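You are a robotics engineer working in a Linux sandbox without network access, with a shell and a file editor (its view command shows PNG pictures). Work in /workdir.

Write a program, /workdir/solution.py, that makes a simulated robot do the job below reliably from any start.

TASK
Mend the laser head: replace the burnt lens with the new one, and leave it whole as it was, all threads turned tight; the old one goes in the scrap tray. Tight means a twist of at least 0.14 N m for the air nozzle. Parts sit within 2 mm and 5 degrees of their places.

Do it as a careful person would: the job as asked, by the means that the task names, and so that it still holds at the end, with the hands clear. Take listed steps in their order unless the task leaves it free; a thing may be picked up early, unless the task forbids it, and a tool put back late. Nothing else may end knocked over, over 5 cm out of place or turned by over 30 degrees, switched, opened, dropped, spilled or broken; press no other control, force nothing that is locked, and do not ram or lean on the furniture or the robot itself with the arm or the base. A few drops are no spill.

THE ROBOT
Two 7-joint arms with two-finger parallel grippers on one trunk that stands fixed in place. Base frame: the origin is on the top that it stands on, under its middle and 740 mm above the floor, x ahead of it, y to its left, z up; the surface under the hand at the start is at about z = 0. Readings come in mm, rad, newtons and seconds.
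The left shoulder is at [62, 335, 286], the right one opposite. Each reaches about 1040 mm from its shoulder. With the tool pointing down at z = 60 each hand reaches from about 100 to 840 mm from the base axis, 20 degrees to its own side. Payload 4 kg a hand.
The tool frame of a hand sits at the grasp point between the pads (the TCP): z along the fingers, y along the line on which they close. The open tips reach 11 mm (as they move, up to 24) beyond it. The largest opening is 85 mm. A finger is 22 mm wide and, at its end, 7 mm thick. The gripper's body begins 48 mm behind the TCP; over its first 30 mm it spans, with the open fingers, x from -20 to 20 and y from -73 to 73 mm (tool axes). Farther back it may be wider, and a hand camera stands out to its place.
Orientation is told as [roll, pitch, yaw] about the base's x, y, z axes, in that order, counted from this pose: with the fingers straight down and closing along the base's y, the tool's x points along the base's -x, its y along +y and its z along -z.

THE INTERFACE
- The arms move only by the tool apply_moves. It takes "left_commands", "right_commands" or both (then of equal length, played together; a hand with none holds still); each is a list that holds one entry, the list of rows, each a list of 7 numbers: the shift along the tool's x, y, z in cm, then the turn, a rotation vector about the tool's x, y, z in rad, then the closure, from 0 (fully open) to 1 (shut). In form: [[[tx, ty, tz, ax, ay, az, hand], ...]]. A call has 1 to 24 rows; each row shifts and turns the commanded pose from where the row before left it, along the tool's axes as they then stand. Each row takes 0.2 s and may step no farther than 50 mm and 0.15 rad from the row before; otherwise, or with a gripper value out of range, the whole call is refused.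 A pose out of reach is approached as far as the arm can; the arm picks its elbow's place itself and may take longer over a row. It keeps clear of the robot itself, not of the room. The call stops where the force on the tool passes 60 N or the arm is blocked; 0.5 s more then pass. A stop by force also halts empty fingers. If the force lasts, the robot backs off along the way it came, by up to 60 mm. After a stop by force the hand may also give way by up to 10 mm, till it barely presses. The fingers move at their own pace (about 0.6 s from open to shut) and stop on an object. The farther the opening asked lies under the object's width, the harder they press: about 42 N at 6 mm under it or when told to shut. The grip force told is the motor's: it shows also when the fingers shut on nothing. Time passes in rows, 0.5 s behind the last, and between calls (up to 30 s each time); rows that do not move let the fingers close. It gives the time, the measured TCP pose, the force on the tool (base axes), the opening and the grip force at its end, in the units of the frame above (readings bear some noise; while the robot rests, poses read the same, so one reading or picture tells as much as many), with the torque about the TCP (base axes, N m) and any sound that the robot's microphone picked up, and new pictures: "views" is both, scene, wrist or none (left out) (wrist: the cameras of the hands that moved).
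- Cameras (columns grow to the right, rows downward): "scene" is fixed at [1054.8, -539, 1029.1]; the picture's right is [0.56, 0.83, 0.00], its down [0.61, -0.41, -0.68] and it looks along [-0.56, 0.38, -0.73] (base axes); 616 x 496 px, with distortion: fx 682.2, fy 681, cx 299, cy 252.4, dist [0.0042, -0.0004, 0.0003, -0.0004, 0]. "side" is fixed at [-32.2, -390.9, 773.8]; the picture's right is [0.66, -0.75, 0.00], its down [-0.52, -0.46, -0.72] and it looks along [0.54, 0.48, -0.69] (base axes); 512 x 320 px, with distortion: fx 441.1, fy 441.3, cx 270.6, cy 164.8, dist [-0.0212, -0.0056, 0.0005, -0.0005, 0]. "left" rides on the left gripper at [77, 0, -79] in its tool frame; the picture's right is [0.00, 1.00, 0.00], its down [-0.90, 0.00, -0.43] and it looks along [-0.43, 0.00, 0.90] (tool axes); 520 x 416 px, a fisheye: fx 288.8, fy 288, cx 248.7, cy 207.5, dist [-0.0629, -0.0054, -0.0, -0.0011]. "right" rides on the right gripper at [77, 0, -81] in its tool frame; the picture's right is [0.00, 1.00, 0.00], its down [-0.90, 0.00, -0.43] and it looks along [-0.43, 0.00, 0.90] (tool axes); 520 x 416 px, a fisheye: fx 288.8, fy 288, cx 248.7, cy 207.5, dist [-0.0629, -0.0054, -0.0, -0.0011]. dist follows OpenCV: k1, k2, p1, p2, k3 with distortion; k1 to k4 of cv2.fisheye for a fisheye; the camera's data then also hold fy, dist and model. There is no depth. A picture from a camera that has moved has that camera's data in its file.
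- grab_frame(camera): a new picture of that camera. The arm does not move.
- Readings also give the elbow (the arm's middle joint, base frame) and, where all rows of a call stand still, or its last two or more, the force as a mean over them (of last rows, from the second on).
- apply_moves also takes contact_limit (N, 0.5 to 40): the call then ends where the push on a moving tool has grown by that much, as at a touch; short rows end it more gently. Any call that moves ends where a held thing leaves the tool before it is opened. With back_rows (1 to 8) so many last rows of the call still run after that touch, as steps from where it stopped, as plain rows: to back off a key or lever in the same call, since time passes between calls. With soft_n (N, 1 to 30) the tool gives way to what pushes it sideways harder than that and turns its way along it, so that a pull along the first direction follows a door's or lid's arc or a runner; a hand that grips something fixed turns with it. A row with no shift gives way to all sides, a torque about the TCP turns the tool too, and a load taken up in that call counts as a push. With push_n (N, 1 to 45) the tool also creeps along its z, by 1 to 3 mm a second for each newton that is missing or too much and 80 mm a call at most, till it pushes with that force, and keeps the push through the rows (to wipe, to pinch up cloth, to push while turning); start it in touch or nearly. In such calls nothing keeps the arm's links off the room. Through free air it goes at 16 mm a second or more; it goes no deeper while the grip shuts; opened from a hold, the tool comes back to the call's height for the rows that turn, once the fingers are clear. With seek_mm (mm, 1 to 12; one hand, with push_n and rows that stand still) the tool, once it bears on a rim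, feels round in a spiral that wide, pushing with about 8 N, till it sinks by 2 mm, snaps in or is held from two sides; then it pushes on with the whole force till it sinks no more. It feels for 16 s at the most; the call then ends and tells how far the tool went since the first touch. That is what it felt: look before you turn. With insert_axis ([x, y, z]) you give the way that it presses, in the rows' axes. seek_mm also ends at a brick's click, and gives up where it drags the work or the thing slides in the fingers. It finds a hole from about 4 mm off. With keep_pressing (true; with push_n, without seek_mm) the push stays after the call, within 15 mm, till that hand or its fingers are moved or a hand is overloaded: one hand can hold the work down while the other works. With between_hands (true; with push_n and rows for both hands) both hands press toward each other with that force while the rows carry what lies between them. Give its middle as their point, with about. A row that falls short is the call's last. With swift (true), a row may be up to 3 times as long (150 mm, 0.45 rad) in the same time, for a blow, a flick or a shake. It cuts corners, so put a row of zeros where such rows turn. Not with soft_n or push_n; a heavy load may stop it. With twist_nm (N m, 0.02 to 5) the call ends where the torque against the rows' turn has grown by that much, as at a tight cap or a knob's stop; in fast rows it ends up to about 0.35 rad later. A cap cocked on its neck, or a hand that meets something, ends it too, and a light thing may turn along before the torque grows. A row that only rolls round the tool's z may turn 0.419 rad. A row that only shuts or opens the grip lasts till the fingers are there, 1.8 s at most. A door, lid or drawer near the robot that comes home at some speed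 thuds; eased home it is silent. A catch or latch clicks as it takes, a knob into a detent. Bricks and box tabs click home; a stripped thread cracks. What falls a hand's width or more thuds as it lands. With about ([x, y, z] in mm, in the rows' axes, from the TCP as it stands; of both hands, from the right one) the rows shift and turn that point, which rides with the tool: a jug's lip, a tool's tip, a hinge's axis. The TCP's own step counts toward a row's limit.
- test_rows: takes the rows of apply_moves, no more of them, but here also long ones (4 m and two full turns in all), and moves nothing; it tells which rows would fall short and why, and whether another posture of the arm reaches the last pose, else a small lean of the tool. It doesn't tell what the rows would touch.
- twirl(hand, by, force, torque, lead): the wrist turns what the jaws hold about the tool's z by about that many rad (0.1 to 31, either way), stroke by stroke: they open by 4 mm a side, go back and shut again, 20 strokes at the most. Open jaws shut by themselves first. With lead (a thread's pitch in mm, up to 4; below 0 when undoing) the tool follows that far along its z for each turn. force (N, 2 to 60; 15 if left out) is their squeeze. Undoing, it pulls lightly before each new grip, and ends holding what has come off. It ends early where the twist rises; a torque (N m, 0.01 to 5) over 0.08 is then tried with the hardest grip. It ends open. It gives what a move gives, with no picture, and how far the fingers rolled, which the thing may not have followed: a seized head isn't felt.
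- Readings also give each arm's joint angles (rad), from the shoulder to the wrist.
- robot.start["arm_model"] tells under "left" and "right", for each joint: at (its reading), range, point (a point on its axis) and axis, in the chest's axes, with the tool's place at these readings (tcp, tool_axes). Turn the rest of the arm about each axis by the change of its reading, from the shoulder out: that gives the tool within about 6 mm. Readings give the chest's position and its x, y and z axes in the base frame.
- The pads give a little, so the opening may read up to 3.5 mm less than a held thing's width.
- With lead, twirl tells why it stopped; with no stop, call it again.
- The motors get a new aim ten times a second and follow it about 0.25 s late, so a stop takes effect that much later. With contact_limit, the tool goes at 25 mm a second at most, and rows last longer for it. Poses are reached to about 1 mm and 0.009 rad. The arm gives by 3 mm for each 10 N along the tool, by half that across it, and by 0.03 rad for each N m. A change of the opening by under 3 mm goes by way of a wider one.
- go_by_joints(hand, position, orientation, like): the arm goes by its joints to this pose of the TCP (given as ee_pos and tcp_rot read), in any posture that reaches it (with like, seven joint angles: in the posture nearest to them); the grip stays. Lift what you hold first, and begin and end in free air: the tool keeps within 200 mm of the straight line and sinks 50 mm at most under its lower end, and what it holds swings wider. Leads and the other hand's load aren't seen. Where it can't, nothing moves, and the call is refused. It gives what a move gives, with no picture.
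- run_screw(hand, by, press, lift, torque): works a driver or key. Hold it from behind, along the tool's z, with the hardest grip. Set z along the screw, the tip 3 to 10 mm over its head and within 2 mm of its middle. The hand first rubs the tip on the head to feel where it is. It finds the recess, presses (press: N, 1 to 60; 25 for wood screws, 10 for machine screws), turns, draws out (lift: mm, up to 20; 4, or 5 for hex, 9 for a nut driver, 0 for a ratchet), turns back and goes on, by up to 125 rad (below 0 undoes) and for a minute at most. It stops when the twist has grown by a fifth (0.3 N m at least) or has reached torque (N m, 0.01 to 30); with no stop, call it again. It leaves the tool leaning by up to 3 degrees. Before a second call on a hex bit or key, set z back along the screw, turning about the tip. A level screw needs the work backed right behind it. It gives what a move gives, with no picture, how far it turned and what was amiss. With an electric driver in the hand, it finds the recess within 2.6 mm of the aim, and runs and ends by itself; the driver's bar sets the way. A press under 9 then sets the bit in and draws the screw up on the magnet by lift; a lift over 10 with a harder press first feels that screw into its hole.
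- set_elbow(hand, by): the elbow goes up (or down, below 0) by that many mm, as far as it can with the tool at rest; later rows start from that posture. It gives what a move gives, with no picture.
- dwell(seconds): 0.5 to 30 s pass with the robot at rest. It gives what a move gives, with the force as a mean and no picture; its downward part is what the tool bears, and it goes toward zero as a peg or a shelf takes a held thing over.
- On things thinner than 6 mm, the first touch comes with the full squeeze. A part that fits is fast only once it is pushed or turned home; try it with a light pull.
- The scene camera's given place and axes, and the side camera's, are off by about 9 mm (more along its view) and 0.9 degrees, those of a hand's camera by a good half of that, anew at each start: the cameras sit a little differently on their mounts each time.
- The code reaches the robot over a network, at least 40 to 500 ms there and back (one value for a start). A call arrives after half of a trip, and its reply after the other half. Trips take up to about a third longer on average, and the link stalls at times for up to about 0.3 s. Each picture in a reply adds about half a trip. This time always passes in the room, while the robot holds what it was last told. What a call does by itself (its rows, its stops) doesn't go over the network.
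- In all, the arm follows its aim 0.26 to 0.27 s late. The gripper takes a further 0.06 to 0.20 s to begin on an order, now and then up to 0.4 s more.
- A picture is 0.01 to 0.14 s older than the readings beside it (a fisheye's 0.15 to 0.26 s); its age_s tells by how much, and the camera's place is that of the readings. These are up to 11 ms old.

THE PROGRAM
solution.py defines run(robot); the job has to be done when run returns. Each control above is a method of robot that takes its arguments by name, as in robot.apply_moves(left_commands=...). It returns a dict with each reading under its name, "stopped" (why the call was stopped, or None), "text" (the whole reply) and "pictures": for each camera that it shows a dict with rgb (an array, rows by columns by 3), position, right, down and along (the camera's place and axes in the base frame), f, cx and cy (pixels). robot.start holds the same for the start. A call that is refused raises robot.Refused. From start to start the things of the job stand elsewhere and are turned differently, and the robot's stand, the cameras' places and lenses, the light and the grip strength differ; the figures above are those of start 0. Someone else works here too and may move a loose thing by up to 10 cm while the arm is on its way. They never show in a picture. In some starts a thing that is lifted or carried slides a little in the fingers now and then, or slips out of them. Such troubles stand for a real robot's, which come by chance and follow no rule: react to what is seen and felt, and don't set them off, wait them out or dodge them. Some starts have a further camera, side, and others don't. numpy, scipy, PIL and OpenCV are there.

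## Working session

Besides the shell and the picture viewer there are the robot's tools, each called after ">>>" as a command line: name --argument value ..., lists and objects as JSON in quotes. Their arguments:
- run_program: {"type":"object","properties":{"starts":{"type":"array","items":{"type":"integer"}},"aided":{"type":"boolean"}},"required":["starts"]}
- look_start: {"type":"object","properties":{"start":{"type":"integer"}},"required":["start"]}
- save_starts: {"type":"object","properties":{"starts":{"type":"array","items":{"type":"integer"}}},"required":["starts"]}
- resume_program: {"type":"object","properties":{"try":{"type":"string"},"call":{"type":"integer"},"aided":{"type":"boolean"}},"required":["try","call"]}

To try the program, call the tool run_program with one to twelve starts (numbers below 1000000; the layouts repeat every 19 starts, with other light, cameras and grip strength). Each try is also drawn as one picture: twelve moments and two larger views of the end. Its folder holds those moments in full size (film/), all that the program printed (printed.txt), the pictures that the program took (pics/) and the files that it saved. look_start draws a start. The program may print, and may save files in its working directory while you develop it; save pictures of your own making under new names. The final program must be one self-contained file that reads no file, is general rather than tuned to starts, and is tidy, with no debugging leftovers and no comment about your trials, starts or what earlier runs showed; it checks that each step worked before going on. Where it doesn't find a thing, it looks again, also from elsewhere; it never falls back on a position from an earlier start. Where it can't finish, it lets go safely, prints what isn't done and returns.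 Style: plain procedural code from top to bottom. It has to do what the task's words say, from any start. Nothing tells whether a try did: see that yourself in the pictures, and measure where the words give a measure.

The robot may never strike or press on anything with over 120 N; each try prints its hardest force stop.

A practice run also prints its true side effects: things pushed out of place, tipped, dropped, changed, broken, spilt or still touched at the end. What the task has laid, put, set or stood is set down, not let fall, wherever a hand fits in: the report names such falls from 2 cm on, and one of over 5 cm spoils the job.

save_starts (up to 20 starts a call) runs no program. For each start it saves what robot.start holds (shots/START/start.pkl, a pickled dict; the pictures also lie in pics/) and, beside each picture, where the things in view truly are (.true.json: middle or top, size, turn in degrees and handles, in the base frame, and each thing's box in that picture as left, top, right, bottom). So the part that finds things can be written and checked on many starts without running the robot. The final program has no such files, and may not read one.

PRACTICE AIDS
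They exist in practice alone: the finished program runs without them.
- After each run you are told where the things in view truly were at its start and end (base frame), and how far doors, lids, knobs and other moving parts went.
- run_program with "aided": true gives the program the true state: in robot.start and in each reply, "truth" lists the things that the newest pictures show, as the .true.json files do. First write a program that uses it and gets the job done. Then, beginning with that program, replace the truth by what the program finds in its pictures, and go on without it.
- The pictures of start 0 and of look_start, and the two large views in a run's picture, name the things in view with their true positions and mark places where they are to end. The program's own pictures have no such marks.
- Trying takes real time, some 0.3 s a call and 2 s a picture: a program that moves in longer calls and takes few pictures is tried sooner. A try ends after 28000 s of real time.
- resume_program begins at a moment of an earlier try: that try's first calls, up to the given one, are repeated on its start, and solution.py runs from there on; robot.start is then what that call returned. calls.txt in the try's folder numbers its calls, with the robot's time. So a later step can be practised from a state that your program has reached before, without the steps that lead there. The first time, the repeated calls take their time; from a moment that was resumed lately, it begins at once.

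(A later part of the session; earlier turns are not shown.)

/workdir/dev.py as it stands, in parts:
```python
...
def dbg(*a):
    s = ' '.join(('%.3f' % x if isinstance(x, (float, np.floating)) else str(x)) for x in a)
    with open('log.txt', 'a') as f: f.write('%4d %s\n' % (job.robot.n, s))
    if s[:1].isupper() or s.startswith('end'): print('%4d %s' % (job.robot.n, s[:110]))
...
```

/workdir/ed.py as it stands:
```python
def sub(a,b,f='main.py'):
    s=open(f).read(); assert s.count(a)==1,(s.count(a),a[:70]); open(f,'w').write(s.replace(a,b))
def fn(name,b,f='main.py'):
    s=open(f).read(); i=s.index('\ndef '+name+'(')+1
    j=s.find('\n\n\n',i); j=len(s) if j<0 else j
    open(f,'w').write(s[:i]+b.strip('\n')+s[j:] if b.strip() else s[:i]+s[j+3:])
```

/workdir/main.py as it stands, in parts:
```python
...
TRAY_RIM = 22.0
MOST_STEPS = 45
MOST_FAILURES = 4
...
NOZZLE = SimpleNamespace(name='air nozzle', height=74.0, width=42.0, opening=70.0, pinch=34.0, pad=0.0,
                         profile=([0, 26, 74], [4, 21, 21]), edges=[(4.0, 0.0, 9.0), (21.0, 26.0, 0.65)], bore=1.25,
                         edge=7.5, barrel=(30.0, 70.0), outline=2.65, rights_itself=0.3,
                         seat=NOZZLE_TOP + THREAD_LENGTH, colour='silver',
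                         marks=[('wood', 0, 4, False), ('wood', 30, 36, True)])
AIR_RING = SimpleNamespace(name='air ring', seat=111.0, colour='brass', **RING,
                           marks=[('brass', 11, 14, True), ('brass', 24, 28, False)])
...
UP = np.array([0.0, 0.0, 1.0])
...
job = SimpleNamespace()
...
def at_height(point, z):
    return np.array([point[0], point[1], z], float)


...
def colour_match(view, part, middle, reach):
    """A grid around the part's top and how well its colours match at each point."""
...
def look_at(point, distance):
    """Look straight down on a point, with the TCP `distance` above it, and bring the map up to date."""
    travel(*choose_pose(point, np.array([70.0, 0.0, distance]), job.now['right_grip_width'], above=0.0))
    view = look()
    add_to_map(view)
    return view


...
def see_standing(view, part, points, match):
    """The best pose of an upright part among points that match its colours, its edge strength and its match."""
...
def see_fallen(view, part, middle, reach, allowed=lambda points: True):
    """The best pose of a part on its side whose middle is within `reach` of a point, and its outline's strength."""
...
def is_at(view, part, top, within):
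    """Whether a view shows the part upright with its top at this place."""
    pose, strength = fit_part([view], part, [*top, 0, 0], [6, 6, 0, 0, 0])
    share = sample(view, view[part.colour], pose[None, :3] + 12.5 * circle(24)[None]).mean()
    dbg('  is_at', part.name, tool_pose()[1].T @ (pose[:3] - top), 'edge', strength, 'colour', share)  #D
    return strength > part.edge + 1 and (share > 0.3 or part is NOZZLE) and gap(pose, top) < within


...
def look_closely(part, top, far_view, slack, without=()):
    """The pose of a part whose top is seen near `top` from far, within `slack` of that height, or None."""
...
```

```bash
cd /workdir && python - <<'EOF'
from ed import *
fn('see_on_head','''
def see_on_head(part):
    """The pose of a part that lies topmost on the head, in its seat or not, or None."""
    seat = at_height(job.head, part.seat)
    view = look_at(seat, 110.0)
    slack = 22.0 if part is NOZZLE else 8.0
    pose, strength, match = see_standing(view, part, *colour_match(view, part, seat + (slack - 4) * UP, 18.0))
    dbg('ON HEAD', part.name, pose, strength, match)  #D
    if part is NOZZLE and is_at(view, AIR_RING, at_height(job.head, AIR_RING.seat), 6.0):
        return None
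    if strength > part.edge - 0.5 and match > 0.4:
        job.lying.pop(part.name, None)
        return look_closely(part, pose[:3], view, slack, ('head',))
    if part is NOZZLE:
        return None
    pose, outline = see_fallen(view, part, seat - UP, 12.0)
    dbg('  cocked', pose, outline)  #D
    return pose if outline > 2 else None
''')
EOF
awk 'length>120 && !/#D$/' main.py; cat build.py; sed -n '/^ *2[0-9][0-9] /p' runs/048_start82/log.txt | cut -c1-200 | sed -n 1,80p; python build.py dev /workdir/runs/048_start82/state_263.pkl
```

```text
import sys,re
src=open('/workdir/main.py').read()
if sys.argv[1]=='final':
    out=''.join(l for l in src.splitlines(True) if not l.rstrip().endswith('#D'))
else:
    out=src+open('/workdir/dev.py').read().replace('__RESUME__',repr((sys.argv[2],)) if len(sys.argv)>2 else 'None')
    if sys.argv[1].endswith('.py'): out+=open(sys.argv[1]).read()
compile(out,'solution.py','exec')
open('/workdir/solution.py','w').write(out)
 201   pose [176.64  63.29 209.  ] yaw 2.618 tilt [ 0. -0.] cost 0.001 rank 0
 204 ON HEAD spacer None 0.000 0.000
 205   pose [176.64  63.29 197.  ] yaw 2.618 tilt [ 0. -0.] cost 0.001 rank 0
 208 ON HEAD new lens [237.41  28.54  91.     0.     0.  ] 7.112 0.918
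 209   pose [237.41  28.54 105.5 ] yaw 2.618 tilt [ 0. -0.] cost 0.002 rank 0
 213   two views [237.37  28.69  85.36   0.     0.  ] 8.146 match 0.919 rim 0.699
 214   pose [194.3  173.17 170.  ] yaw 2.618 tilt [ 0. -0.] cost 0.004 rank 0
 217   see spacer [318.19 215.8   17.     0.     0.  ] edge 7.769 match 0.940
 218   pose [257.57 250.8  170.  ] yaw 2.618 tilt [ 0. -0.] cost 0.003 rank 0
 221   see spacer [322.18 221.3   17.     0.     0.  ] edge 5.127 match 0.938
 221 == fit the spacer t 328.100 real 328
 222   pose [261.56 256.3  170.  ] yaw 2.618 tilt [ 0. -0.] cost 0.001 rank 0
 225   see spacer [321.85 220.92  17.     0.     0.  ] edge 5.089 match 0.966
 226   pose [321.85 220.92  33.5 ] yaw 1.920 tilt [ 0. -0.] cost 0.348 rank 0
 230   two views [319.86 219.26  11.69   0.     0.  ] 6.739 match 1.000 rim -0.051
 230 OVERTURNED spacer
 231   pose [314.   226.24  28.46] yaw -0.873 tilt [-0.38 -0.32] cost 450.356 rank 0
 238   grip spacer 29.900 21.500 hold [ 5.88  0.   29.88] 2.648 [0.6, -0.3, -0.3]
 247   pose [197.19 118.08  25.54] yaw -0.524 tilt [0.5  0.87] cost 244.236 rank 7
 248 TRAVEL SHORT [197.19 118.08  51.32] [194.9 119.7  57.9] None
 249 STRAIGHTEN [0.511, 0.93, -0.321, 1.684, -0.792, 1.084, 2.44]
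 255   set down 22.555 1.700
 257   pose [249.35 225.21  25.54] yaw -2.793 tilt [ 0.34 -0.94] cost 67.436 rank 0
 261   set down -0.051 0.600
 263 == see where the parts are t 404.800 real 424
 266   pose [171.49   4.35 197.  ] yaw -2.793 tilt [ 0. -0.] cost 0.002 rank 0
 269 ON HEAD new lens [253.27  26.9   91.     0.     0.  ] 3.550 0.166
 270   pose [171.49   4.35 170.  ] yaw -2.793 tilt [ 0. -0.] cost 0.002 rank 0
 273   see new lens None edge 0.000 match 0.000
 273   fallen [242.24 -92.47  15.     0.14   1.56] 2.310
 274   pose [171.49   4.35 300.  ] yaw -2.793 tilt [ 0. -0.] cost 0.003 rank 0
 277   see new lens None edge 0.000 match 0.000
 277   fallen [227.88 -12.2   15.     0.13   1.57] 2.485
 278   pose [291.49   4.35 280.  ] yaw -2.793 tilt [ 0. -0.] cost 0.002 rank 0
 281   see new lens None edge 0.000 match 0.000
 281   fallen [224.78 -10.69  15.     0.13   1.57] 2.783
 282   pose [208.57 118.47 280.  ] yaw -2.793 tilt [ 0. -0.] cost 0.002 rank 0
 285   see new lens [273.19  15.05  17.     0.     0.  ] edge 5.410 match 0.165
 285   fallen [ 405.77 -130.39   15.     -1.56    0.16] 3.146
 286   pose [ 339.12 -162.79  170.  ] yaw -2.793 tilt [ 0. -0.] cost 0.003 rank 0
 289   see new lens None edge 0.000 match 0.000
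 289   fallen [ 267.46 -279.36   15.      1.09   -1.13] 1.854
 290   pose [ 79.56 133.82 280.  ] yaw 2.618 tilt [ 0. -0.] cost 0.436 rank 0
 293   see new lens None edge 0.000 match 0.000
 293   fallen [26.21 39.21 15.    0.43  1.51] 2.471
 294   pose [ 105.18 -102.87  280.  ] yaw -2.094 tilt [ 0. -0.] cost 0.785 rank 0
 297   see new lens None edge 0.000 match 0.000
 297   fallen [ 18.3  -37.38  15.     0.32  -1.54] 2.444
 298   pose [ 239.35 -146.46  280.  ] yaw -2.094 tilt [ 0. -0.] cost 0.001 rank 0
```

>>> resume_program --try "048_start82" --call 263

```text
start 82: the program ran to its end; ended at 861 s after 307 calls; force stops 0; side effects: none; picture: runs/049_start82/film.png
truly, at the start (base frame, mm): new lens middle [217.0, 138.0, 9.0], turned 120.0 degrees; air nozzle middle [237.0, 28.0, 102.0], turned -96.0 degrees; head scrap top [131.0, -173.0, 4.0], turned -57.0 degrees; leaflet middle [498.0, 23.0, 133.0], turned -90.0 degrees; scrap tray middle [131.0, -173.0, 11.0], turned -57.0 degrees
truly, at the end (base frame, mm): new lens middle [237.0, 29.0, 79.0], turned 94.0 degrees; air nozzle middle [237.0, 28.0, 102.0], turned -178.0 degrees; burnt lens middle [127.0, -175.0, 13.0], turned -116.0 degrees; head scrap top [131.0, -173.0, 4.0], turned -57.0 degrees; leaflet middle [498.0, 23.0, 133.0], turned -90.0 degrees; scrap tray middle [131.0, -173.0, 11.0], turned -57.0 degrees
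 269 ON HEAD new lens [253.26  27.02  91.     0.     0.  ] 3.757 0.182
 306 SLID new lens [-2.25  0.12  0.02] 0.027 8.222 [ 0.42 -0.   14.8 ] [ 0.  0. -1.]
 397 ON HEAD new lens [236.55  27.98  91.     0.     0.  ] 7.168 0.965
 416 SOUND ['heard: thud']
 416 STOP stopped in row 23 (right hand): the held thing left the tool; the commanded pose is now the measured one
 416 SLIPPED spacer [ 400.8 -315.1   58.5] 20.500
 416 MISHAP fit the spacer
 422 ON HEAD spacer None 0.000 0.000
 426 ON HEAD new lens [236.76  28.08  91.     0.     0.  ] 7.199 0.982
The laser head is mended.
 570 end t 860.700 real 415
```

```bash
cd /workdir && cut -c1-180 runs/049_start82/log.txt | sed -n 1,140p; python build.py dev /workdir/runs/048_start82/state_221.pkl
```

```text
 263 == see where the parts are t 404.800 real 0
 266   pose [171.49   4.35 197.  ] yaw -2.793 tilt [ 0. -0.] cost 0.003 rank 0 room 75.153
 269 ON HEAD new lens [253.26  27.02  91.     0.     0.  ] 3.757 0.182
 269   cocked [234.89  29.51  86.    -0.71  -1.4 ] 2.854
 270   pose [231.02  32.04 102.67] yaw -0.524 tilt [-0.25 -0.43] cost 55.844 rank 0 room 44.270
 276   grip new lens 29.700 22.600 hold [ 4.3  -0.   16.88] 1.077 [-1.4, -0.7, 0.3]
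 277   pull [-0.4  0.1  9.8] [-0.4, 0.3, 0.1] None
 280   pose [ 411.94 -329.75   28.98] yaw -1.047 tilt [0.87 0.5 ] cost 46.260 rank 0 room 41.761
 285   set down -1.663 1.100
 287 == fit the new lens t 450.400 real 32
 288   pose [ 427.96 -381.27  170.  ] yaw -1.222 tilt [ 0. -0.] cost 0.088 rank 0 room 40.000
 291   see new lens [ 400.65 -309.96   17.      0.      0.  ] edge 6.998 match 0.998
 292   pose [ 400.65 -309.96   33.5 ] yaw -1.047 tilt [ 0. -0.] cost 0.085 rank 0 room 20.000
 296   two views [ 400.64 -309.81   15.53    0.      0.  ] 7.577 match 0.952 rim 0.526
 300   grip new lens 29.500 21.100 hold [ 0.42 -0.   14.8 ] 0.000 [0.1, 0.9, 0.3]
 302   pose [237.47  27.93 108.3 ] yaw -1.047 tilt [ 0. -0.] cost 0.002 rank 0 room 48.999
 306   hold new lens [ 0.42 -0.   14.8 ] shift [-2.25  0.12  0.02] lean 0.027 edge 8.222
 306 SLID new lens [-2.25  0.12  0.02] 0.027 8.222 [ 0.42 -0.   14.8 ] [ 0.  0. -1.]
 307   pose [180.27 127.68  38.3 ] yaw -0.873 tilt [ 0. -0.] cost 0.086 rank 0 room 26.697
 311   set down -6.858 0.400
 313 == fit the new lens t 493.700 real 74
 314   pose [226.59  76.84 170.  ] yaw -0.873 tilt [ 0. -0.] cost 0.003 rank 0 room 72.000
 317   see new lens [182.15 129.47  17.     0.     0.  ] edge 6.570 match 1.000
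 317   tray [ 133.25 -162.95] [ 93.77 121.26] 32.347 10720.000
 318   pose [182.15 129.47  33.5 ] yaw -0.873 tilt [ 0. -0.] cost 0.002 rank 0 room 26.260
 322   two views [182.23 129.47  18.5    0.     0.  ] 4.242 match 0.000 rim 0.635
 323   pose [227.15  75.85 170.  ] yaw -0.873 tilt [ 0. -0.] cost 0.001 rank 0 room 72.000
 326   see new lens None edge 0.000 match 0.000
 326   fallen [40.54 -9.63 15.   -1.42  0.67] 2.833
 327   pose [265.     6.38 280.  ] yaw -0.873 tilt [ 0. -0.] cost 0.003 rank 0 room 100.000
 330   see new lens None edge 0.000 match 0.000
 330   fallen [248.33 -16.33  15.    -0.06  -1.57] 2.474
 331   pose [165.   138.38 280.  ] yaw -0.873 tilt [ 0. -0.] cost 0.002 rank 0 room 31.827
 334   see new lens [112.17 187.18  17.     0.     0.  ] edge 6.682 match 0.999
 335   pose [157.16 133.56 170.  ] yaw -0.873 tilt [ 0. -0.] cost 0.003 rank 0 room 30.819
 338   see new lens [112.16 187.33  17.     0.     0.  ] edge 6.398 match 1.000
 339   pose [112.16 187.33  33.5 ] yaw 2.618 tilt [ 0. -0.] cost 8.263 rank 0 room 21.744
 344   two views [112.33 187.22  16.98   0.     0.  ] 7.203 match 0.913 rim 0.633
 348   grip new lens 29.400 22.000 hold [-0.69  0.   14.  ] -0.005 [0.5, 0.8, 0.3]
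 350   pose [237.92  27.91 107.5 ] yaw 2.618 tilt [0. 0.] cost 0.200 rank 0 room 48.129
 353   hold new lens [-0.69  0.   14.  ] shift [-0.19  0.07  0.  ] lean 0.034 edge 9.069
 358   above [ 0.36 -0.42  7.7 ]
 361   down [ 0.06 -0.02 -0.2 ] [0.4, -0.3, -0.4]
 365   is_at new lens [ 0.18  0.2  -0.  ] edge 9.183 colour 1.000
 365 == fit the spacer t 571.300 real 156
 366   pose [207.77 266.87 170.  ] yaw 2.618 tilt [ 0. -0.] cost 0.000 rank 0 room 31.176
 369   see spacer [269.12 233.95  17.     0.     0.  ] edge 5.369 match 0.508
 369   fallen [274.66 237.22  15.    -0.55   1.47] 5.017
 376   pose [270.45 235.63  34.  ] yaw -2.793 tilt [ 0. -0.] cost 156.666 rank 6 room 9.587
 383   grip spacer 30.000 21.300 hold [ 4.19 -0.   19.44] 1.580 [0.4, 0.2, 0.5]
 386   pose [182.66 124.84  34.4 ] yaw 2.269 tilt [-0.01 -0.01] cost 21.584 rank 1 room 18.117
 389   set down 0.200 1.400
 391 == see where the parts are t 602.700 real 184
 394   pose [192.27  81.91 197.  ] yaw 2.269 tilt [ 0. -0.] cost 0.002 rank 0 room 83.346
 397 ON HEAD new lens [236.55  27.98  91.     0.     0.  ] 7.168 0.965
 398   pose [236.55  27.98 105.5 ] yaw 2.269 tilt [ 0. -0.] cost 0.002 rank 0 room 46.199
 402   two views [236.63  28.22  86.2    0.     0.  ] 8.533 match 0.854 rim 0.697
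 402 == fit the spacer t 613.900 real 194
 403   pose [135.43 181.27 170.  ] yaw 2.269 tilt [ 0. -0.] cost 0.000 rank 0 room 42.590
 406   see spacer [184.06 126.74  17.     0.     0.  ] edge 4.758 match 0.530
 406   fallen [187.52 121.8   15.     1.19   1.02] 4.202
 407   pose [184.6  125.22  34.  ] yaw 2.269 tilt [ 0. -0.] cost 148.337 rank 0 room 17.000
 413   grip spacer 30.100 25.800 hold [ 4.06 -0.   19.2 ] 1.570 [-0.8, 0.2, 0.0]
 415   pose [ 400.58 -314.87   34.2 ] yaw 0.698 tilt [ 0. -0.] cost 16.597 rank 0 room 54.406
 416 SOUND ['heard: thud']
 416 STOP stopped in row 23 (right hand): the held thing left the tool; the commanded pose is now the measured one
 416 SLIPPED spacer [ 400.8 -315.1   58.5] 20.500
 416 MISHAP fit the spacer
 416 == see where the parts are t 639.300 real 215
 419   pose [237.26  98.29 209.  ] yaw 1.571 tilt [ 0. -0.] cost 0.435 rank 0 room 87.000
 422 ON HEAD spacer None 0.000 0.000
 422   cocked [233.76  16.29  98.    -0.     1.57] 0.000
 423   pose [202.26  88.91 197.  ] yaw 2.094 tilt [ 0. -0.] cost 0.261 rank 0 room 87.000
 426 ON HEAD new lens [236.76  28.08  91.     0.     0.  ] 7.199 0.982
 427   pose [236.76  28.08 105.5 ] yaw 2.094 tilt [ 0. -0.] cost 0.000 rank 0 room 47.278
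 431   two views [236.73  28.33  85.89   0.     0.  ] 8.659 match 0.830 rim 0.631
 432   pose [ 352.73 -264.12  170.  ] yaw 2.269 tilt [ 0. -0.] cost 0.087 rank 0 room 20.000
 435   see spacer [ 411.44 -294.21   17.      0.      0.  ] edge 8.475 match 0.993
 436   pose [ 350.81 -259.21  170.  ] yaw 2.618 tilt [ 0. -0.] cost 0.175 rank 0 room 20.000
 439   see spacer [ 411.6  -294.05   17.      0.      0.  ] edge 6.241 match 0.996
 439   tray [ 140.33 -177.69] [ 90.97 124.25] 33.690 10336.000
 439 == fit the spacer t 668.400 real 242
 440   pose [ 350.98 -259.05  170.  ] yaw 2.618 tilt [ 0. -0.] cost 0.000 rank 0 room 20.000
 443   see spacer [ 411.4  -293.92   17.      0.      0.  ] edge 6.360 match 0.979
 443   tray [ 140.56 -178.14] [ 91.53 123.14] 33.690 10256.000
 444   pose [ 411.4  -293.92   33.5 ] yaw 2.793 tilt [ 0. -0.] cost 0.087 rank 0 room 22.627
 448   two views [ 411.48 -294.02   16.12    0.      0.  ] 7.139 match 1.000 rim 0.300
 453   grip spacer 29.600 22.200 hold [-0.07  0.   14.7 ] -0.004 [-0.4, 0.0, 0.3]
 455   pose [237.38  28.24 120.2 ] yaw 2.793 tilt [0. 0.] cost 0.161 rank 0 room 57.665
 458   hold spacer [-0.07  0.   14.7 ] shift [-1.42 -0.16  0.01] lean 0.029 edge 7.981
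 463   above [-0.64  0.15  8.4 ]
 464   down [ 0.8   0.05 -1.8 ] [0.9, -0.6, 2.0]
 468   is_at spacer [1.31 0.13 0.  ] edge 8.492 colour 1.000
 468 == fit the air ring t 706.600 real 278
 469   pose [222.86 -51.13 170.  ] yaw 2.793 tilt [ 0. -0.] cost 0.001 rank 0 room 48.000
 472   see air ring [288.36 -76.27  17.     0.     0.  ] edge 5.784 match 0.985
 472   tray [ 136.52 -170.43] [ 93.83 108.85] 32.905 9944.000
 473   pose [288.36 -76.27  33.5 ] yaw 2.793 tilt [ 0. -0.] cost 0.001 rank 0 room 22.249
 477   two views [288.41 -76.06  16.05   0.     0.  ] 6.703 match 1.000 rim 0.540
 484   grip air ring 30.100 22.100 hold [-0.52  0.   14.8 ] -0.002 [0.2, -0.6, 0.4]
 486   pose [237.78  28.1  132.3 ] yaw 2.793 tilt [0. 0.] cost 0.083 rank 0 room 57.659
 489   hold air ring [-0.52  0.   14.8 ] shift [-0.25 -0.44  0.  ] lean -0.005 edge 8.045
 494   above [0.17 0.32 7.1 ]
 496   down [-0.34  0.06 -0.2 ] [-0.4, -0.9, 0.5]
 500   is_at air ring [-0.51  1.16  0.  ] edge 8.123 colour 1.000
 500 == fit the air nozzle t 744.000 real 311
 501   pose [222.26 155.76 170.  ] yaw 2.793 tilt [ 0. -0.] cost 0.001 rank 0 room 69.471
 504   see air nozzle [288.74 131.42  74.     0.     0.  ] edge 11.812 match 1.000
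 505   pose [288.74 131.42  42.  ] yaw -2.967 tilt [ 0. -0.] cost 0.261 rank 0 room 21.103
 509   two views [288.66 131.49  73.86  -0.     0.  ] 11.046 match 0.833 rim 0.000
 513   grip air nozzle 40.700 26.600 hold [ -0.28  -0.   -34.  ] 0.000 [0.0, -0.2, -0.1]
 517   hold air nozzle [ -0.28  -0.   -34.  ] shift [ 0.1 -0.   0. ] lean 0.020 edge 14.058
 518   pose [237.54  28.33 108.  ] yaw -2.967 tilt [ 0. -0.] cost 0.001 rank 0 room 84.000
 521   hold air nozzle [ -0.28  -0.   -34.  ] shift [-0.01  0.1  -0.  ] lean 0.018 edge 14.106
 523   above [-0.03 -0.03 45.9 ]
 525   down [0.27 0.07 0.3 ] [-0.4, -1.1, 1.3]
 526 == turn the air nozzle tight t 783.300 real 350
 528   roll -2.644 -2.653 None 0.000 [238.6  28.5 109. ] [0.4, -0.5, -0.9] j7 0.819 [359.3, -226.3, 562.4]
 530   grip air nozzle 40.900 26.000 hold [ -0.66   0.   -34.3 ] 0.002 [1.3, 2.9, 3.0]
 531   roll 3.400 3.403 None -0.050 [237.9  27.7 106.9] [1.6, -1.6, 0.6] j7 -0.801 [-27.3, -36.0, 576.8]
 533   roll -2.505 -2.509 None -0.010 [236.5  28.3 107.5] [0.3, 0.3, -0.3] j7 0.293 [259.2, -195.0, 634.8]
 536   grip air nozzle 40.800 26.700 hold [ -0.45   0.   -34.36] -0.002 [-0.3, 0.3, 0.4]
 537   roll 3.400 3.406 None 0.000 [237.   28.6 106.7] [-0.3, -3.9, -0.1] j7 -1.735 [-19.5, -46.4, 584.2]
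 539   roll -3.400 -3.402 None -0.010 [238.3  29.3 107.8] [-0.1, -0.6, -0.6] j7 -0.155 [383.2, -224.1, 536.5]
 541   grip air nozzle 41.300 26.200 hold [  0.3    0.   -33.82] -0.004 [2.7, 2.0, 0.1]
 542   roll 3.400 3.399 None -0.020 [236.7  29.2 106.6] [2.7, 1.2, -0.2] j7 -1.731 [-19.8, -44.2, 580.8]
 544   roll -3.400 -3.401 None 0.020 [237.   28.1 107.3] [-0.4, -1.0, -0.3] j7 -0.168 [382.0, -223.3, 537.9]
 546   grip air nozzle 40.800 26.800 hold [  0.24   0.   -34.58] -0.002 [0.2, -0.4, 0.9]
 547   roll 3.400 3.406 None 0.000 [236.9  29.  105.2] [3.2, 0.5, 0.2] j7 -1.730 [-19.9, -42.7, 582.0]
 549   roll -3.400 -3.400 None 0.010 [237.5  27.8 105.7] [0.3, -0.2, 0.9] j7 -0.159 [383.8, -224.3, 534.7]
 552   grip air nozzle 41.400 26.100 hold [ -0.08   0.   -34.13] -0.002 [1.3, 0.9, 0.6]
 553   roll 3.400 3.399 None -0.010 [236.9  28.7 105.3] [-3.8, 2.8, -0.6] j7 -1.726 [-17.0, -43.6, 584.8]
 555   roll -3.400 -3.410 None -0.010 [238.9  28.7 106.1] [0.5, 0.7, -0.4] j7 -0.154 [386.8, -227.5, 532.7]
 560   grip air nozzle 40.200 26.700 hold [  0.7    0.   -34.29] 0.004 [-2.4, -2.1, 1.1]
 561   roll 2.400 1.536 stopped in row 17 (right hand): the torque grew by the amount asked; the commanded pose is now the measured one -0.120 [236.5  28.2 104.8] [-1.0, 0.3, 0.7] 
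 562   roll 0.040 0.032 None 0.120 [236.5  28.2 104.8] [-0.4, 0.5, -0.5] j7 -1.478 [311.4, -214.2, 602.3]
 563   roll 0.040 0.041 None 0.150 [236.5  28.2 104.8] [0.4, 0.4, -0.3] j7 -1.511 [307.7, -211.8, 602.7]
 564   roll 0.040 0.037 None 0.180 [236.5  28.2 104.8] [0.3, -0.6, 0.1] j7 -1.539 [307.7, -212.8, 604.5]
 565   roll 0.040 0.037 None 0.230 [236.5  28.3 104.8] [-0.6, 0.4, 0.2] j7 -1.567 [303.8, -209.2, 606.6]
 565 undone 0.153
```

>>> resume_program --try "048_start82" --call 221

```text
start 82: the program ran to its end; ended at 781 s after 319 calls; force stops 0; side effects: none; picture: runs/050_start82/film.png
truly, at the start (base frame, mm): new lens middle [217.0, 138.0, 9.0], turned 120.0 degrees; air nozzle middle [237.0, 28.0, 102.0], turned -96.0 degrees; head scrap top [131.0, -173.0, 4.0], turned -57.0 degrees; leaflet middle [498.0, 23.0, 133.0], turned -90.0 degrees; scrap tray middle [131.0, -173.0, 11.0], turned -57.0 degrees
truly, at the end (base frame, mm): new lens middle [237.0, 29.0, 79.0], turned 120.0 degrees; air nozzle middle [237.0, 28.0, 102.0], turned 178.0 degrees; burnt lens middle [127.0, -175.0, 13.0], turned -116.0 degrees; head scrap top [131.0, -173.0, 4.0], turned -57.0 degrees; leaflet middle [498.0, 23.0, 133.0], turned -90.0 degrees; scrap tray middle [131.0, -173.0, 11.0], turned -57.0 degrees
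 230 OVERTURNED spacer
 257 ON HEAD new lens [237.57  29.01  91.     0.     0.  ] 7.504 0.925
 288 ON HEAD new lens [237.41  28.33  91.     0.     0.  ] 7.525 0.975
 314 SOUND ['heard: thud']
 314 STOP stopped in row 18 (right hand): the held thing left the tool; the commanded pose is now the measured one
 314 SLIPPED spacer [ 355.9 -131.   133.8] 20.600
 314 MISHAP fit the spacer
 320 ON HEAD spacer None 0.000 0.000
 324 ON HEAD new lens [237.44  28.32  91.     0.     0.  ] 7.321 0.955
 355 SLID spacer [-1.23 -4.42 -0.01] 0.053 6.446 [ 0.18  0.   14.1 ] [-0.  0. -1.]
 372 OVERTURNED spacer
 406 ON HEAD new lens [237.54  28.25  91.     0.     0.  ] 7.237 0.972
The laser head is mended.
 540 end t 781.300 real 432
```

```bash
cd /workdir && cut -c1-180 runs/050_start82/log.txt | grep -v "roll\|grip air nozzle\|tray" | sed -n 1,130p; python build.py dev /workdir/runs/048_start80/state_240.pkl
```

```text
 221 == fit the spacer t 328.300 real 0
 222   pose [261.56 256.3  170.  ] yaw 2.618 tilt [ 0. -0.] cost 0.002 rank 0 room 44.181
 225   see spacer [321.59 221.23  17.     0.     0.  ] edge 5.372 match 0.948
 226   pose [321.59 221.23  33.5 ] yaw 1.920 tilt [ 0. -0.] cost 0.348 rank 0 room 28.000
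 230   two views [319.71 219.24  11.     0.     0.  ] 6.891 match 1.000 rim -0.099
 230 OVERTURNED spacer
 231   pose [313.85 226.21  28.46] yaw -0.873 tilt [-0.38 -0.32] cost 450.293 rank 0 room 20.000
 239   grip spacer 30.000 26.300 hold [ 5.62  0.   28.23] 2.634 [-0.1, 0.3, 0.5]
 245   pose [ 397.74 -333.21   24.99] yaw -1.920 tilt [ 0.94 -0.34] cost 82.378 rank 4 room 26.211
 249   set down -0.149 0.600
 251 == see where the parts are t 375.400 real 38
 254   pose [213.32 -37.49 197.  ] yaw -1.920 tilt [ 0. -0.] cost 0.004 rank 0 room 87.000
 257 ON HEAD new lens [237.57  29.01  91.     0.     0.  ] 7.504 0.925
 258   pose [237.57  29.01 105.5 ] yaw -1.920 tilt [ 0. -0.] cost 0.003 rank 0 room 72.023
 262   two views [237.19  28.67  85.98   0.     0.  ] 8.468 match 0.800 rim 0.578
 262 == fit the spacer t 388.200 real 49
 263   pose [ 368.72 -376.96  170.  ] yaw -2.094 tilt [ 0. -0.] cost 0.086 rank 0 room 62.482
 266   see spacer [ 402.52 -313.64   17.      0.      0.  ] edge 4.968 match 0.538
 266   fallen [ 404.53 -308.53   15.     -1.48    0.54] 4.185
 267   pose [ 401.7  -316.3    33.62] yaw -1.920 tilt [ 0.19 -0.07] cost 212.104 rank 0 room 8.944
 273   grip spacer 29.500 22.300 hold [ 4.03  0.   20.23] 1.774 [0.3, 0.2, -0.1]
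 276   pose [268.45 231.84  34.  ] yaw 2.793 tilt [-0.07 -0.19] cost 15.944 rank 1 room 24.037
 280   set down -0.126 0.500
 282 == see where the parts are t 423.500 real 80
 285   pose [171.49  52.23 197.  ] yaw 2.793 tilt [ 0. -0.] cost 0.000 rank 0 room 78.079
 288 ON HEAD new lens [237.41  28.33  91.     0.     0.  ] 7.525 0.975
 289   pose [237.41  28.33 105.5 ] yaw 2.793 tilt [ 0. -0.] cost 0.000 rank 0 room 46.199
 293   two views [237.41  28.49  85.85   0.     0.  ] 8.195 match 0.971 rim 0.624
 293 == fit the spacer t 435.800 real 92
 294   pose [202.43 255.39 170.  ] yaw 2.793 tilt [ 0. -0.] cost 0.000 rank 0 room 32.427
 297   see spacer [272.71 228.97  17.     0.     0.  ] edge 5.089 match 0.534
 297   fallen [277.35 228.46  15.     0.54   1.48] 4.957
 298   pose [276.67 228.72  33.62] yaw 2.793 tilt [0.07 0.19] cost 136.828 rank 0 room 2.390
 304   grip spacer 29.400 21.400 hold [ 4.56 -0.   18.46] 1.368 [0.1, 0.1, -1.0]
 313   pose [ 394.4  -304.55   29.06] yaw 2.269 tilt [-0.77 -0.64] cost 60.945 rank 7 room 11.314
 314 SOUND ['heard: thud']
 314 STOP stopped in row 18 (right hand): the held thing left the tool; the commanded pose is now the measured one
 314 SLIPPED spacer [ 355.9 -131.   133.8] 20.600
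 314 MISHAP fit the spacer
 314 == see where the parts are t 460.700 real 115
 317   pose [183.64  73.28 209.  ] yaw 2.443 tilt [ 0. -0.] cost 0.001 rank 0 room 75.101
 320 ON HEAD spacer None 0.000 0.000
 320   cocked [233.76  16.29  98.    -0.     1.57] 0.000
 321   pose [183.64  73.28 197.  ] yaw 2.443 tilt [ 0. -0.] cost 0.002 rank 0 room 75.101
 324 ON HEAD new lens [237.44  28.32  91.     0.     0.  ] 7.321 0.955
 325   pose [237.44  28.32 105.5 ] yaw 2.443 tilt [ 0. -0.] cost 0.001 rank 0 room 46.199
 329   two views [237.4   28.53  86.32   0.     0.  ] 8.558 match 0.865 rim 0.666
 330   pose [ 296.35 -129.7   170.  ] yaw 2.967 tilt [ 0. -0.] cost 0.261 rank 0 room 20.000
 333   see spacer [290.68 -56.11  17.     0.     0.  ] edge 7.268 match 0.766
 333   fallen [294.26 -59.64  15.     1.09   1.13] 3.337
 334   pose [219.2  -41.59 170.  ] yaw 2.967 tilt [ 0. -0.] cost 0.001 rank 0 room 60.000
 337   see spacer [290.66 -55.28  17.     0.     0.  ] edge 4.893 match 0.887
 337 == fit the spacer t 487.600 real 141
 338   pose [221.72 -43.13 170.  ] yaw 2.967 tilt [ 0. -0.] cost 0.000 rank 0 room 60.000
 341   see spacer [290.78 -55.01  17.     0.     0.  ] edge 5.006 match 0.895
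 342   pose [290.78 -55.01  33.5 ] yaw 1.396 tilt [ 0. -0.] cost 4.789 rank 0 room 15.997
 346   two views [291.17 -55.26  16.97   0.     0.  ] 5.532 match 0.636 rim 0.065
 350   grip spacer 29.600 26.500 hold [ 0.18  0.   14.1 ] -0.002 [-1.6, -1.1, -1.0]
 352   pose [237.29  28.44 119.6 ] yaw 1.396 tilt [ 0. -0.] cost 0.081 rank 0 room 77.307
 355   hold spacer [ 0.18  0.   14.1 ] shift [-1.23 -4.42 -0.01] lean 0.053 edge 6.446
 355 SLID spacer [-1.23 -4.42 -0.01] 0.053 6.446 [ 0.18  0.   14.1 ] [-0.  0. -1.]
 356   pose [179.9  128.12  37.6 ] yaw 2.269 tilt [0. 0.] cost 0.517 rank 0 room 20.441
 360   set down -0.375 1.000
 362 == fit the spacer t 527.700 real 180
 363   pose [135.52 182.27 170.  ] yaw 2.269 tilt [ 0. -0.] cost 0.000 rank 0 room 41.679
 366   see spacer [189.22 119.78  17.     0.     0.  ] edge 5.134 match 0.978
 367   pose [189.22 119.78  33.5 ] yaw -0.698 tilt [ 0. -0.] cost 1.657 rank 0 room 26.970
 372   two views [187.5  121.15  11.     0.     0.  ] 6.118 match 1.000 rim -0.060
 372 OVERTURNED spacer
 373   pose [178.94 124.27  28.46] yaw -0.349 tilt [-0.17 -0.47] cost 430.574 rank 0 room 20.000
 379   grip spacer 29.900 26.600 hold [ 5.53  0.   29.83] 2.639 [0.7, -0.5, 0.5]
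 394   pose [248.69 228.6   25.89] yaw -2.967 tilt [ 0.17 -0.98] cost 102.634 rank 13 room 7.940
 398   set down -4.185 0.500
 400 == see where the parts are t 575.300 real 232
 403   pose [168.33  16.13 197.  ] yaw -2.967 tilt [ 0. -0.] cost 0.001 rank 0 room 69.320
 406 ON HEAD new lens [237.54  28.25  91.     0.     0.  ] 7.237 0.972
 407   pose [237.54  28.25 105.5 ] yaw -2.967 tilt [ 0. -0.] cost 0.001 rank 0 room 47.950
 411   two views [237.39  28.59  85.29   0.     0.  ] 7.793 match 0.997 rim 0.600
 411 == fit the spacer t 587.400 real 245
 412   pose [198.35 219.23 170.  ] yaw -2.967 tilt [ 0. -0.] cost 0.001 rank 0 room 34.254
 415   see spacer [239.98 225.45  17.     0.     0.  ] edge 8.447 match 0.983
 416   pose [179.36 190.45 170.  ] yaw -2.618 tilt [ 0. -0.] cost 0.174 rank 0 room 31.258
 419   see spacer [239.49 225.5   17.     0.     0.  ] edge 6.397 match 0.966
 420   pose [239.49 225.5   33.5 ] yaw 2.967 tilt [ 0. -0.] cost 0.348 rank 0 room 24.391
 424   two views [239.58 225.45  15.65   0.     0.  ] 7.451 match 0.999 rim 0.468
 428   grip spacer 30.100 26.900 hold [-0.14 -0.   14.8 ] -0.003 [0.1, 0.0, -0.7]
 430   pose [237.44  28.26 120.3 ] yaw 2.967 tilt [0. 0.] cost 0.121 rank 0 room 56.633
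 433   hold spacer [-0.14 -0.   14.8 ] shift [-0.49  0.18  0.  ] lean -0.019 edge 8.320
 438   above [ 0.66 -0.41  7.1 ]
 440   down [-0.42 -0.09 -0.1 ] [-0.7, -0.5, 0.3]
 444   is_at spacer [-0.1   0.79  0.  ] edge 8.553 colour 1.000
 444 == fit the air ring t 629.300 real 291
 445   pose [219.7  -62.91 170.  ] yaw 2.967 tilt [ 0. -0.] cost 0.003 rank 0 room 48.000
 448   see air ring [288.51 -76.52  17.     0.     0.  ] edge 6.002 match 0.998
 449   pose [288.51 -76.52  33.5 ] yaw 2.793 tilt [ 0. -0.] cost 0.088 rank 0 room 22.492
 453   two views [288.42 -76.5   16.22   0.     0.  ] 6.722 match 1.000 rim 0.426
 457   grip air ring 30.300 21.600 hold [-0.6  0.  14.9] -0.000 [0.5, -0.9, 0.4]
 459   pose [237.83  28.08 132.4 ] yaw 2.793 tilt [0. 0.] cost 0.003 rank 0 room 57.659
 462   hold air ring [-0.6  0.  14.9] shift [-0.33 -0.2   0.  ] lean -0.002 edge 8.224
 465   above [-0.19 -0.23  8.2 ]
 467   down [-0.11 -0.24  0.5 ] [-0.2, 0.3, 0.8]
 471   is_at air ring [-0.41  0.24  0.  ] edge 8.327 colour 1.000
 471 == fit the air nozzle t 662.600 real 327
 472   pose [222.26 155.76 170.  ] yaw 2.793 tilt [ 0. -0.] cost 0.002 rank 0 room 69.514
 475   see air nozzle [288.38 131.51  74.     0.     0.  ] edge 11.640 match 1.000
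 476   pose [288.38 131.51  42.  ] yaw -2.967 tilt [ 0. -0.] cost 0.265 rank 0 room 20.885
 480   two views [288.41 131.42  73.86   0.     0.01] 11.219 match 0.833 rim -0.001
 488   hold air nozzle [ -0.21  -0.   -33.9 ] shift [ 0.28  0.32 -0.  ] lean 0.023 edge 13.789
 489   pose [237.35  28.63 108.1 ] yaw -2.967 tilt [-0.  0.] cost 0.080 rank 0 room 84.000
 492   hold air nozzle [ -0.21   0.32 -33.9 ] shift [-0.07 -0.2   0.  ] lean 0.010 edge 14.229
 496   above [ 0.42  0.25 46.2 ]
 498   down [-0.19  0.17  0.2 ] [-0.8, 0.3, -0.2]
 499 == turn the air nozzle tight t 702.600 real 366
 535 undone 0.099
 539   is_at air nozzle [0.22 0.1  0.  ] edge 11.657 colour 0.265
 540 end t 781.300 real 432
```

>>> resume_program --try "048_start80" --call 240

```text
start 80: the program ran to its end; ended at 684 s after 210 calls; force stops 0; side effects: none; picture: runs/051_start80/film.png
truly, at the start (base frame, mm): new lens middle [487.0, 46.0, 9.0], turned 150.0 degrees; air nozzle middle [322.0, -13.0, 102.0], turned -6.0 degrees; head scrap top [592.0, -67.0, 4.0], turned -6.0 degrees; leaflet middle [469.0, 222.0, 133.0], turned 1.0 degrees; scrap tray middle [592.0, -67.0, 11.0], turned -6.0 degrees
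truly, at the end (base frame, mm): new lens middle [321.0, -13.0, 79.0], turned 149.0 degrees; air nozzle middle [322.0, -13.0, 102.0], turned -118.0 degrees; burnt lens middle [590.0, -63.0, 13.0], turned 85.0 degrees; head scrap top [592.0, -67.0, 4.0], turned -6.0 degrees; leaflet middle [469.0, 222.0, 133.0], turned 1.0 degrees; scrap tray middle [592.0, -67.0, 11.0], turned -6.0 degrees
 246 ON HEAD air ring [329.54  -7.21 115.     0.     0.  ] 4.681 0.199
 250 ON HEAD spacer [320.81 -12.66 103.     0.     0.  ] 5.914 0.984
 306 ON HEAD spacer [320.64 -12.22 103.     0.     0.  ] 5.943 0.883
 337 ON HEAD spacer [320.5  -12.22 103.     0.     0.  ] 5.992 0.977
The laser head is mended.
 450 end t 684.000 real 310
```

```bash
cd /workdir && cut -c1-180 runs/051_start80/log.txt | grep -v "roll\|grip air nozzle\|tray" | sed -n 1,90p; sed -i 's/^MOST_STEPS = 45/MOST_STEPS = 60/' main.py; cp main.py main_v8.py; python build.py dev
```

```text
 240 == see where the parts are t 359.800 real 0
 243   pose [267.92 -57.79 221.  ] yaw -2.443 tilt [ 0. -0.] cost 0.000 rank 0 room 87.000
 246 ON HEAD air ring [329.54  -7.21 115.     0.     0.  ] 4.681 0.199
 246   cocked [327.84 -10.04 110.    -0.66   1.43] 1.184
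 247   pose [267.92 -57.79 209.  ] yaw -2.443 tilt [ 0. -0.] cost 0.000 rank 0 room 87.000
 250 ON HEAD spacer [320.81 -12.66 103.     0.     0.  ] 5.914 0.984
 251   pose [320.81 -12.66 117.5 ] yaw -2.443 tilt [ 0. -0.] cost 0.000 rank 0 room 55.594
 255   two views [320.69 -12.4   98.98   0.     0.  ] 7.687 match 1.000 rim 0.523
 256   pose [268.12 -57.34 170.  ] yaw -2.443 tilt [ 0. -0.] cost 0.000 rank 0 room 48.000
 259   see air ring [314.63  28.87  17.     0.     0.  ] edge 4.850 match 0.211
 259   fallen [334.07  20.54  15.     0.73   1.39] 1.230
 260   pose [266.38 -57.   280.  ] yaw -2.443 tilt [ 0. -0.] cost 0.000 rank 0 room 104.000
 263   see air ring [333.08  22.29  17.     0.     0.  ] edge 5.837 match 0.199
 263   fallen [333.88  18.61  15.     0.73   1.39] 1.463
 264   pose [ 318.38 -141.    280.  ] yaw -2.443 tilt [ 0. -0.] cost 0.000 rank 0 room 152.000
 267   see air ring [329.52  32.79  17.     0.     0.  ] edge 5.015 match 0.150
 267   fallen [332.1   31.74  15.     0.5    1.49] 0.855
 268   pose [350.38 -21.   280.  ] yaw -2.443 tilt [ 0. -0.] cost 0.000 rank 0 room 80.000
 271   see air ring [305.74  18.72  17.     0.     0.  ] edge 6.065 match 0.231
 271   fallen [325.09  16.17  15.     0.44   1.51] 1.376
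 272   pose [ 138.38 -165.    280.  ] yaw -2.443 tilt [ 0. -0.] cost 0.000 rank 0 room 80.120
 275   see air ring [-35.09 -99.03  17.     0.     0.  ] edge 7.880 match 0.568
 275   fallen [ -36.3  -106.19   15.      1.55    0.25] 4.010
 276   pose [ -61.62 -163.58  170.  ] yaw -1.920 tilt [ 0. -0.] cost 0.262 rank 0 room 21.186
 279   see air ring [ -35.75 -101.3    17.      0.      0.  ] edge 4.811 match 0.558
 279   fallen [ -35.84 -106.53   15.      1.55    0.24] 4.035
 279 == fit the air ring t 417.900 real 67
 280   pose [ -61.1  -163.91  170.  ] yaw -1.920 tilt [ 0. -0.] cost 0.000 rank 0 room 21.441
 283   see air ring [ -35.19 -100.34   17.      0.      0.  ] edge 4.985 match 0.566
 283   fallen [ -35.73 -106.73   15.      1.55    0.25] 4.103
 284   pose [ -36.46 -102.29   34.  ] yaw 1.745 tilt [ 0. -0.] cost 215.519 rank 0 room 11.819
 293   grip air ring 29.700 29.600 hold [ 4.55 -0.   19.19] 1.568 [-0.2, -0.1, -0.1]
 295   pose [204.05   7.3   34.2 ] yaw 0.175 tilt [ 0. -0.] cost 1.076 rank 0 room 47.727
 298   set down -0.008 0.200
 300 == see where the parts are t 457.900 real 105
 303   pose [390.48  -0.64 209.  ] yaw 0.175 tilt [ 0. -0.] cost 0.002 rank 0 room 72.000
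 306 ON HEAD spacer [320.64 -12.22 103.     0.     0.  ] 5.943 0.883
 307   pose [320.64 -12.22 117.5 ] yaw 0.175 tilt [ 0. -0.] cost 0.000 rank 0 room 55.652
 311   two views [320.55 -12.28  97.97   0.     0.  ] 7.614 match 1.000 rim 0.580
 311 == fit the air ring t 469.800 real 118
 312   pose [278.2   21.46 170.  ] yaw 0.175 tilt [ 0. -0.] cost 0.000 rank 0 room 48.000
 315   see air ring [206.96   3.84  17.     0.     0.  ] edge 4.626 match 0.576
 315   fallen [201.59   2.51  15.     0.26  -1.55] 3.978
 316   pose [202.31   2.6   33.62] yaw 0.175 tilt [ 0.03 -0.2 ] cost 103.031 rank 0 room 30.397
 323   grip air ring 29.600 29.600 hold [ 4.29 -0.   18.62] 1.376 [-0.4, 0.2, -0.4]
 325   pose [ 485.08 -141.97   29.35] yaw -1.222 tilt [0.94 0.34] cost 46.698 rank 0 room 20.824
 329   set down -1.565 1.300
 331 == see where the parts are t 502.500 real 149
 334   pose [345.49 -78.57 209.  ] yaw -1.222 tilt [ 0. -0.] cost 0.001 rank 0 room 87.000
 337 ON HEAD spacer [320.5  -12.22 103.     0.     0.  ] 5.992 0.977
 338   pose [320.5  -12.22 117.5 ] yaw -1.222 tilt [ 0. -0.] cost 0.000 rank 0 room 52.000
 342   two views [320.55 -12.35  97.85   0.     0.  ] 7.229 match 0.999 rim 0.530
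 342 == fit the air ring t 515.200 real 160
 343   pose [ 504.43 -193.72  170.  ] yaw -1.222 tilt [ 0. -0.] cost 0.001 rank 0 room 101.517
 346   see air ring [ 482.32 -132.25   17.      0.      0.  ] edge 6.005 match 0.999
 347   pose [ 482.32 -132.25   33.5 ] yaw -0.349 tilt [ 0. -0.] cost 0.435 rank 0 room 22.126
 351   two views [ 481.96 -132.24   16.89    0.      0.  ] 7.802 match 0.680 rim 0.360
 356   grip air ring 29.900 29.700 hold [-0.09 -0.   15.5 ] 0.004 [0.3, -0.5, -0.3]
 358   pose [321.52 -12.78 133.  ] yaw -0.349 tilt [0. 0.] cost 0.160 rank 0 room 63.547
 361   hold air ring [-0.09 -0.   15.5 ] shift [-0.15  0.   -0.  ] lean 0.033 edge 10.230
 366   above [0.03 0.7  8.9 ]
 368   down [-1.55  0.46  0.1 ] [0.2, 0.0, 0.0]
 372   is_at air ring [1.68 0.26 0.  ] edge 9.359 colour 0.365
 372 == fit the air nozzle t 554.300 real 199
 373   pose [ 445.09 -134.09  170.  ] yaw -0.349 tilt [ 0. -0.] cost 0.000 rank 0 room 71.801
 376   see air nozzle [ 379.05 -109.55   74.      0.      0.  ] edge 11.457 match 0.952
 377   pose [ 379.05 -109.55   42.  ] yaw 2.967 tilt [ 0. -0.] cost 1.484 rank 0 room 22.208
 382   two views [ 379.04 -109.61   73.6    -0.     -0.  ] 11.760 match 0.998 rim -0.011
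 392   hold air nozzle [ -0.11  -0.   -33.7 ] shift [-0.13 -0.    0.  ] lean 0.005 edge 10.883
 393   pose [321.59 -12.8  108.3 ] yaw 2.967 tilt [0. 0.] cost 0.081 rank 0 room 92.000
 396   hold air nozzle [ -0.11  -0.   -33.7 ] shift [-0.26 -0.22  0.  ] lean 0.003 edge 10.970
 397   above [ 0.08 -0.18 46.4 ]
 401   down [-0.25  0.02  0.2 ] [0.6, 0.5, 0.1]
 402 == turn the air nozzle tight t 601.100 real 243
 445 undone 0.108
 449   is_at air nozzle [ 0.11 -0.05  0.  ] edge 11.357 colour 0.333
 450 end t 684.000 real 310
```

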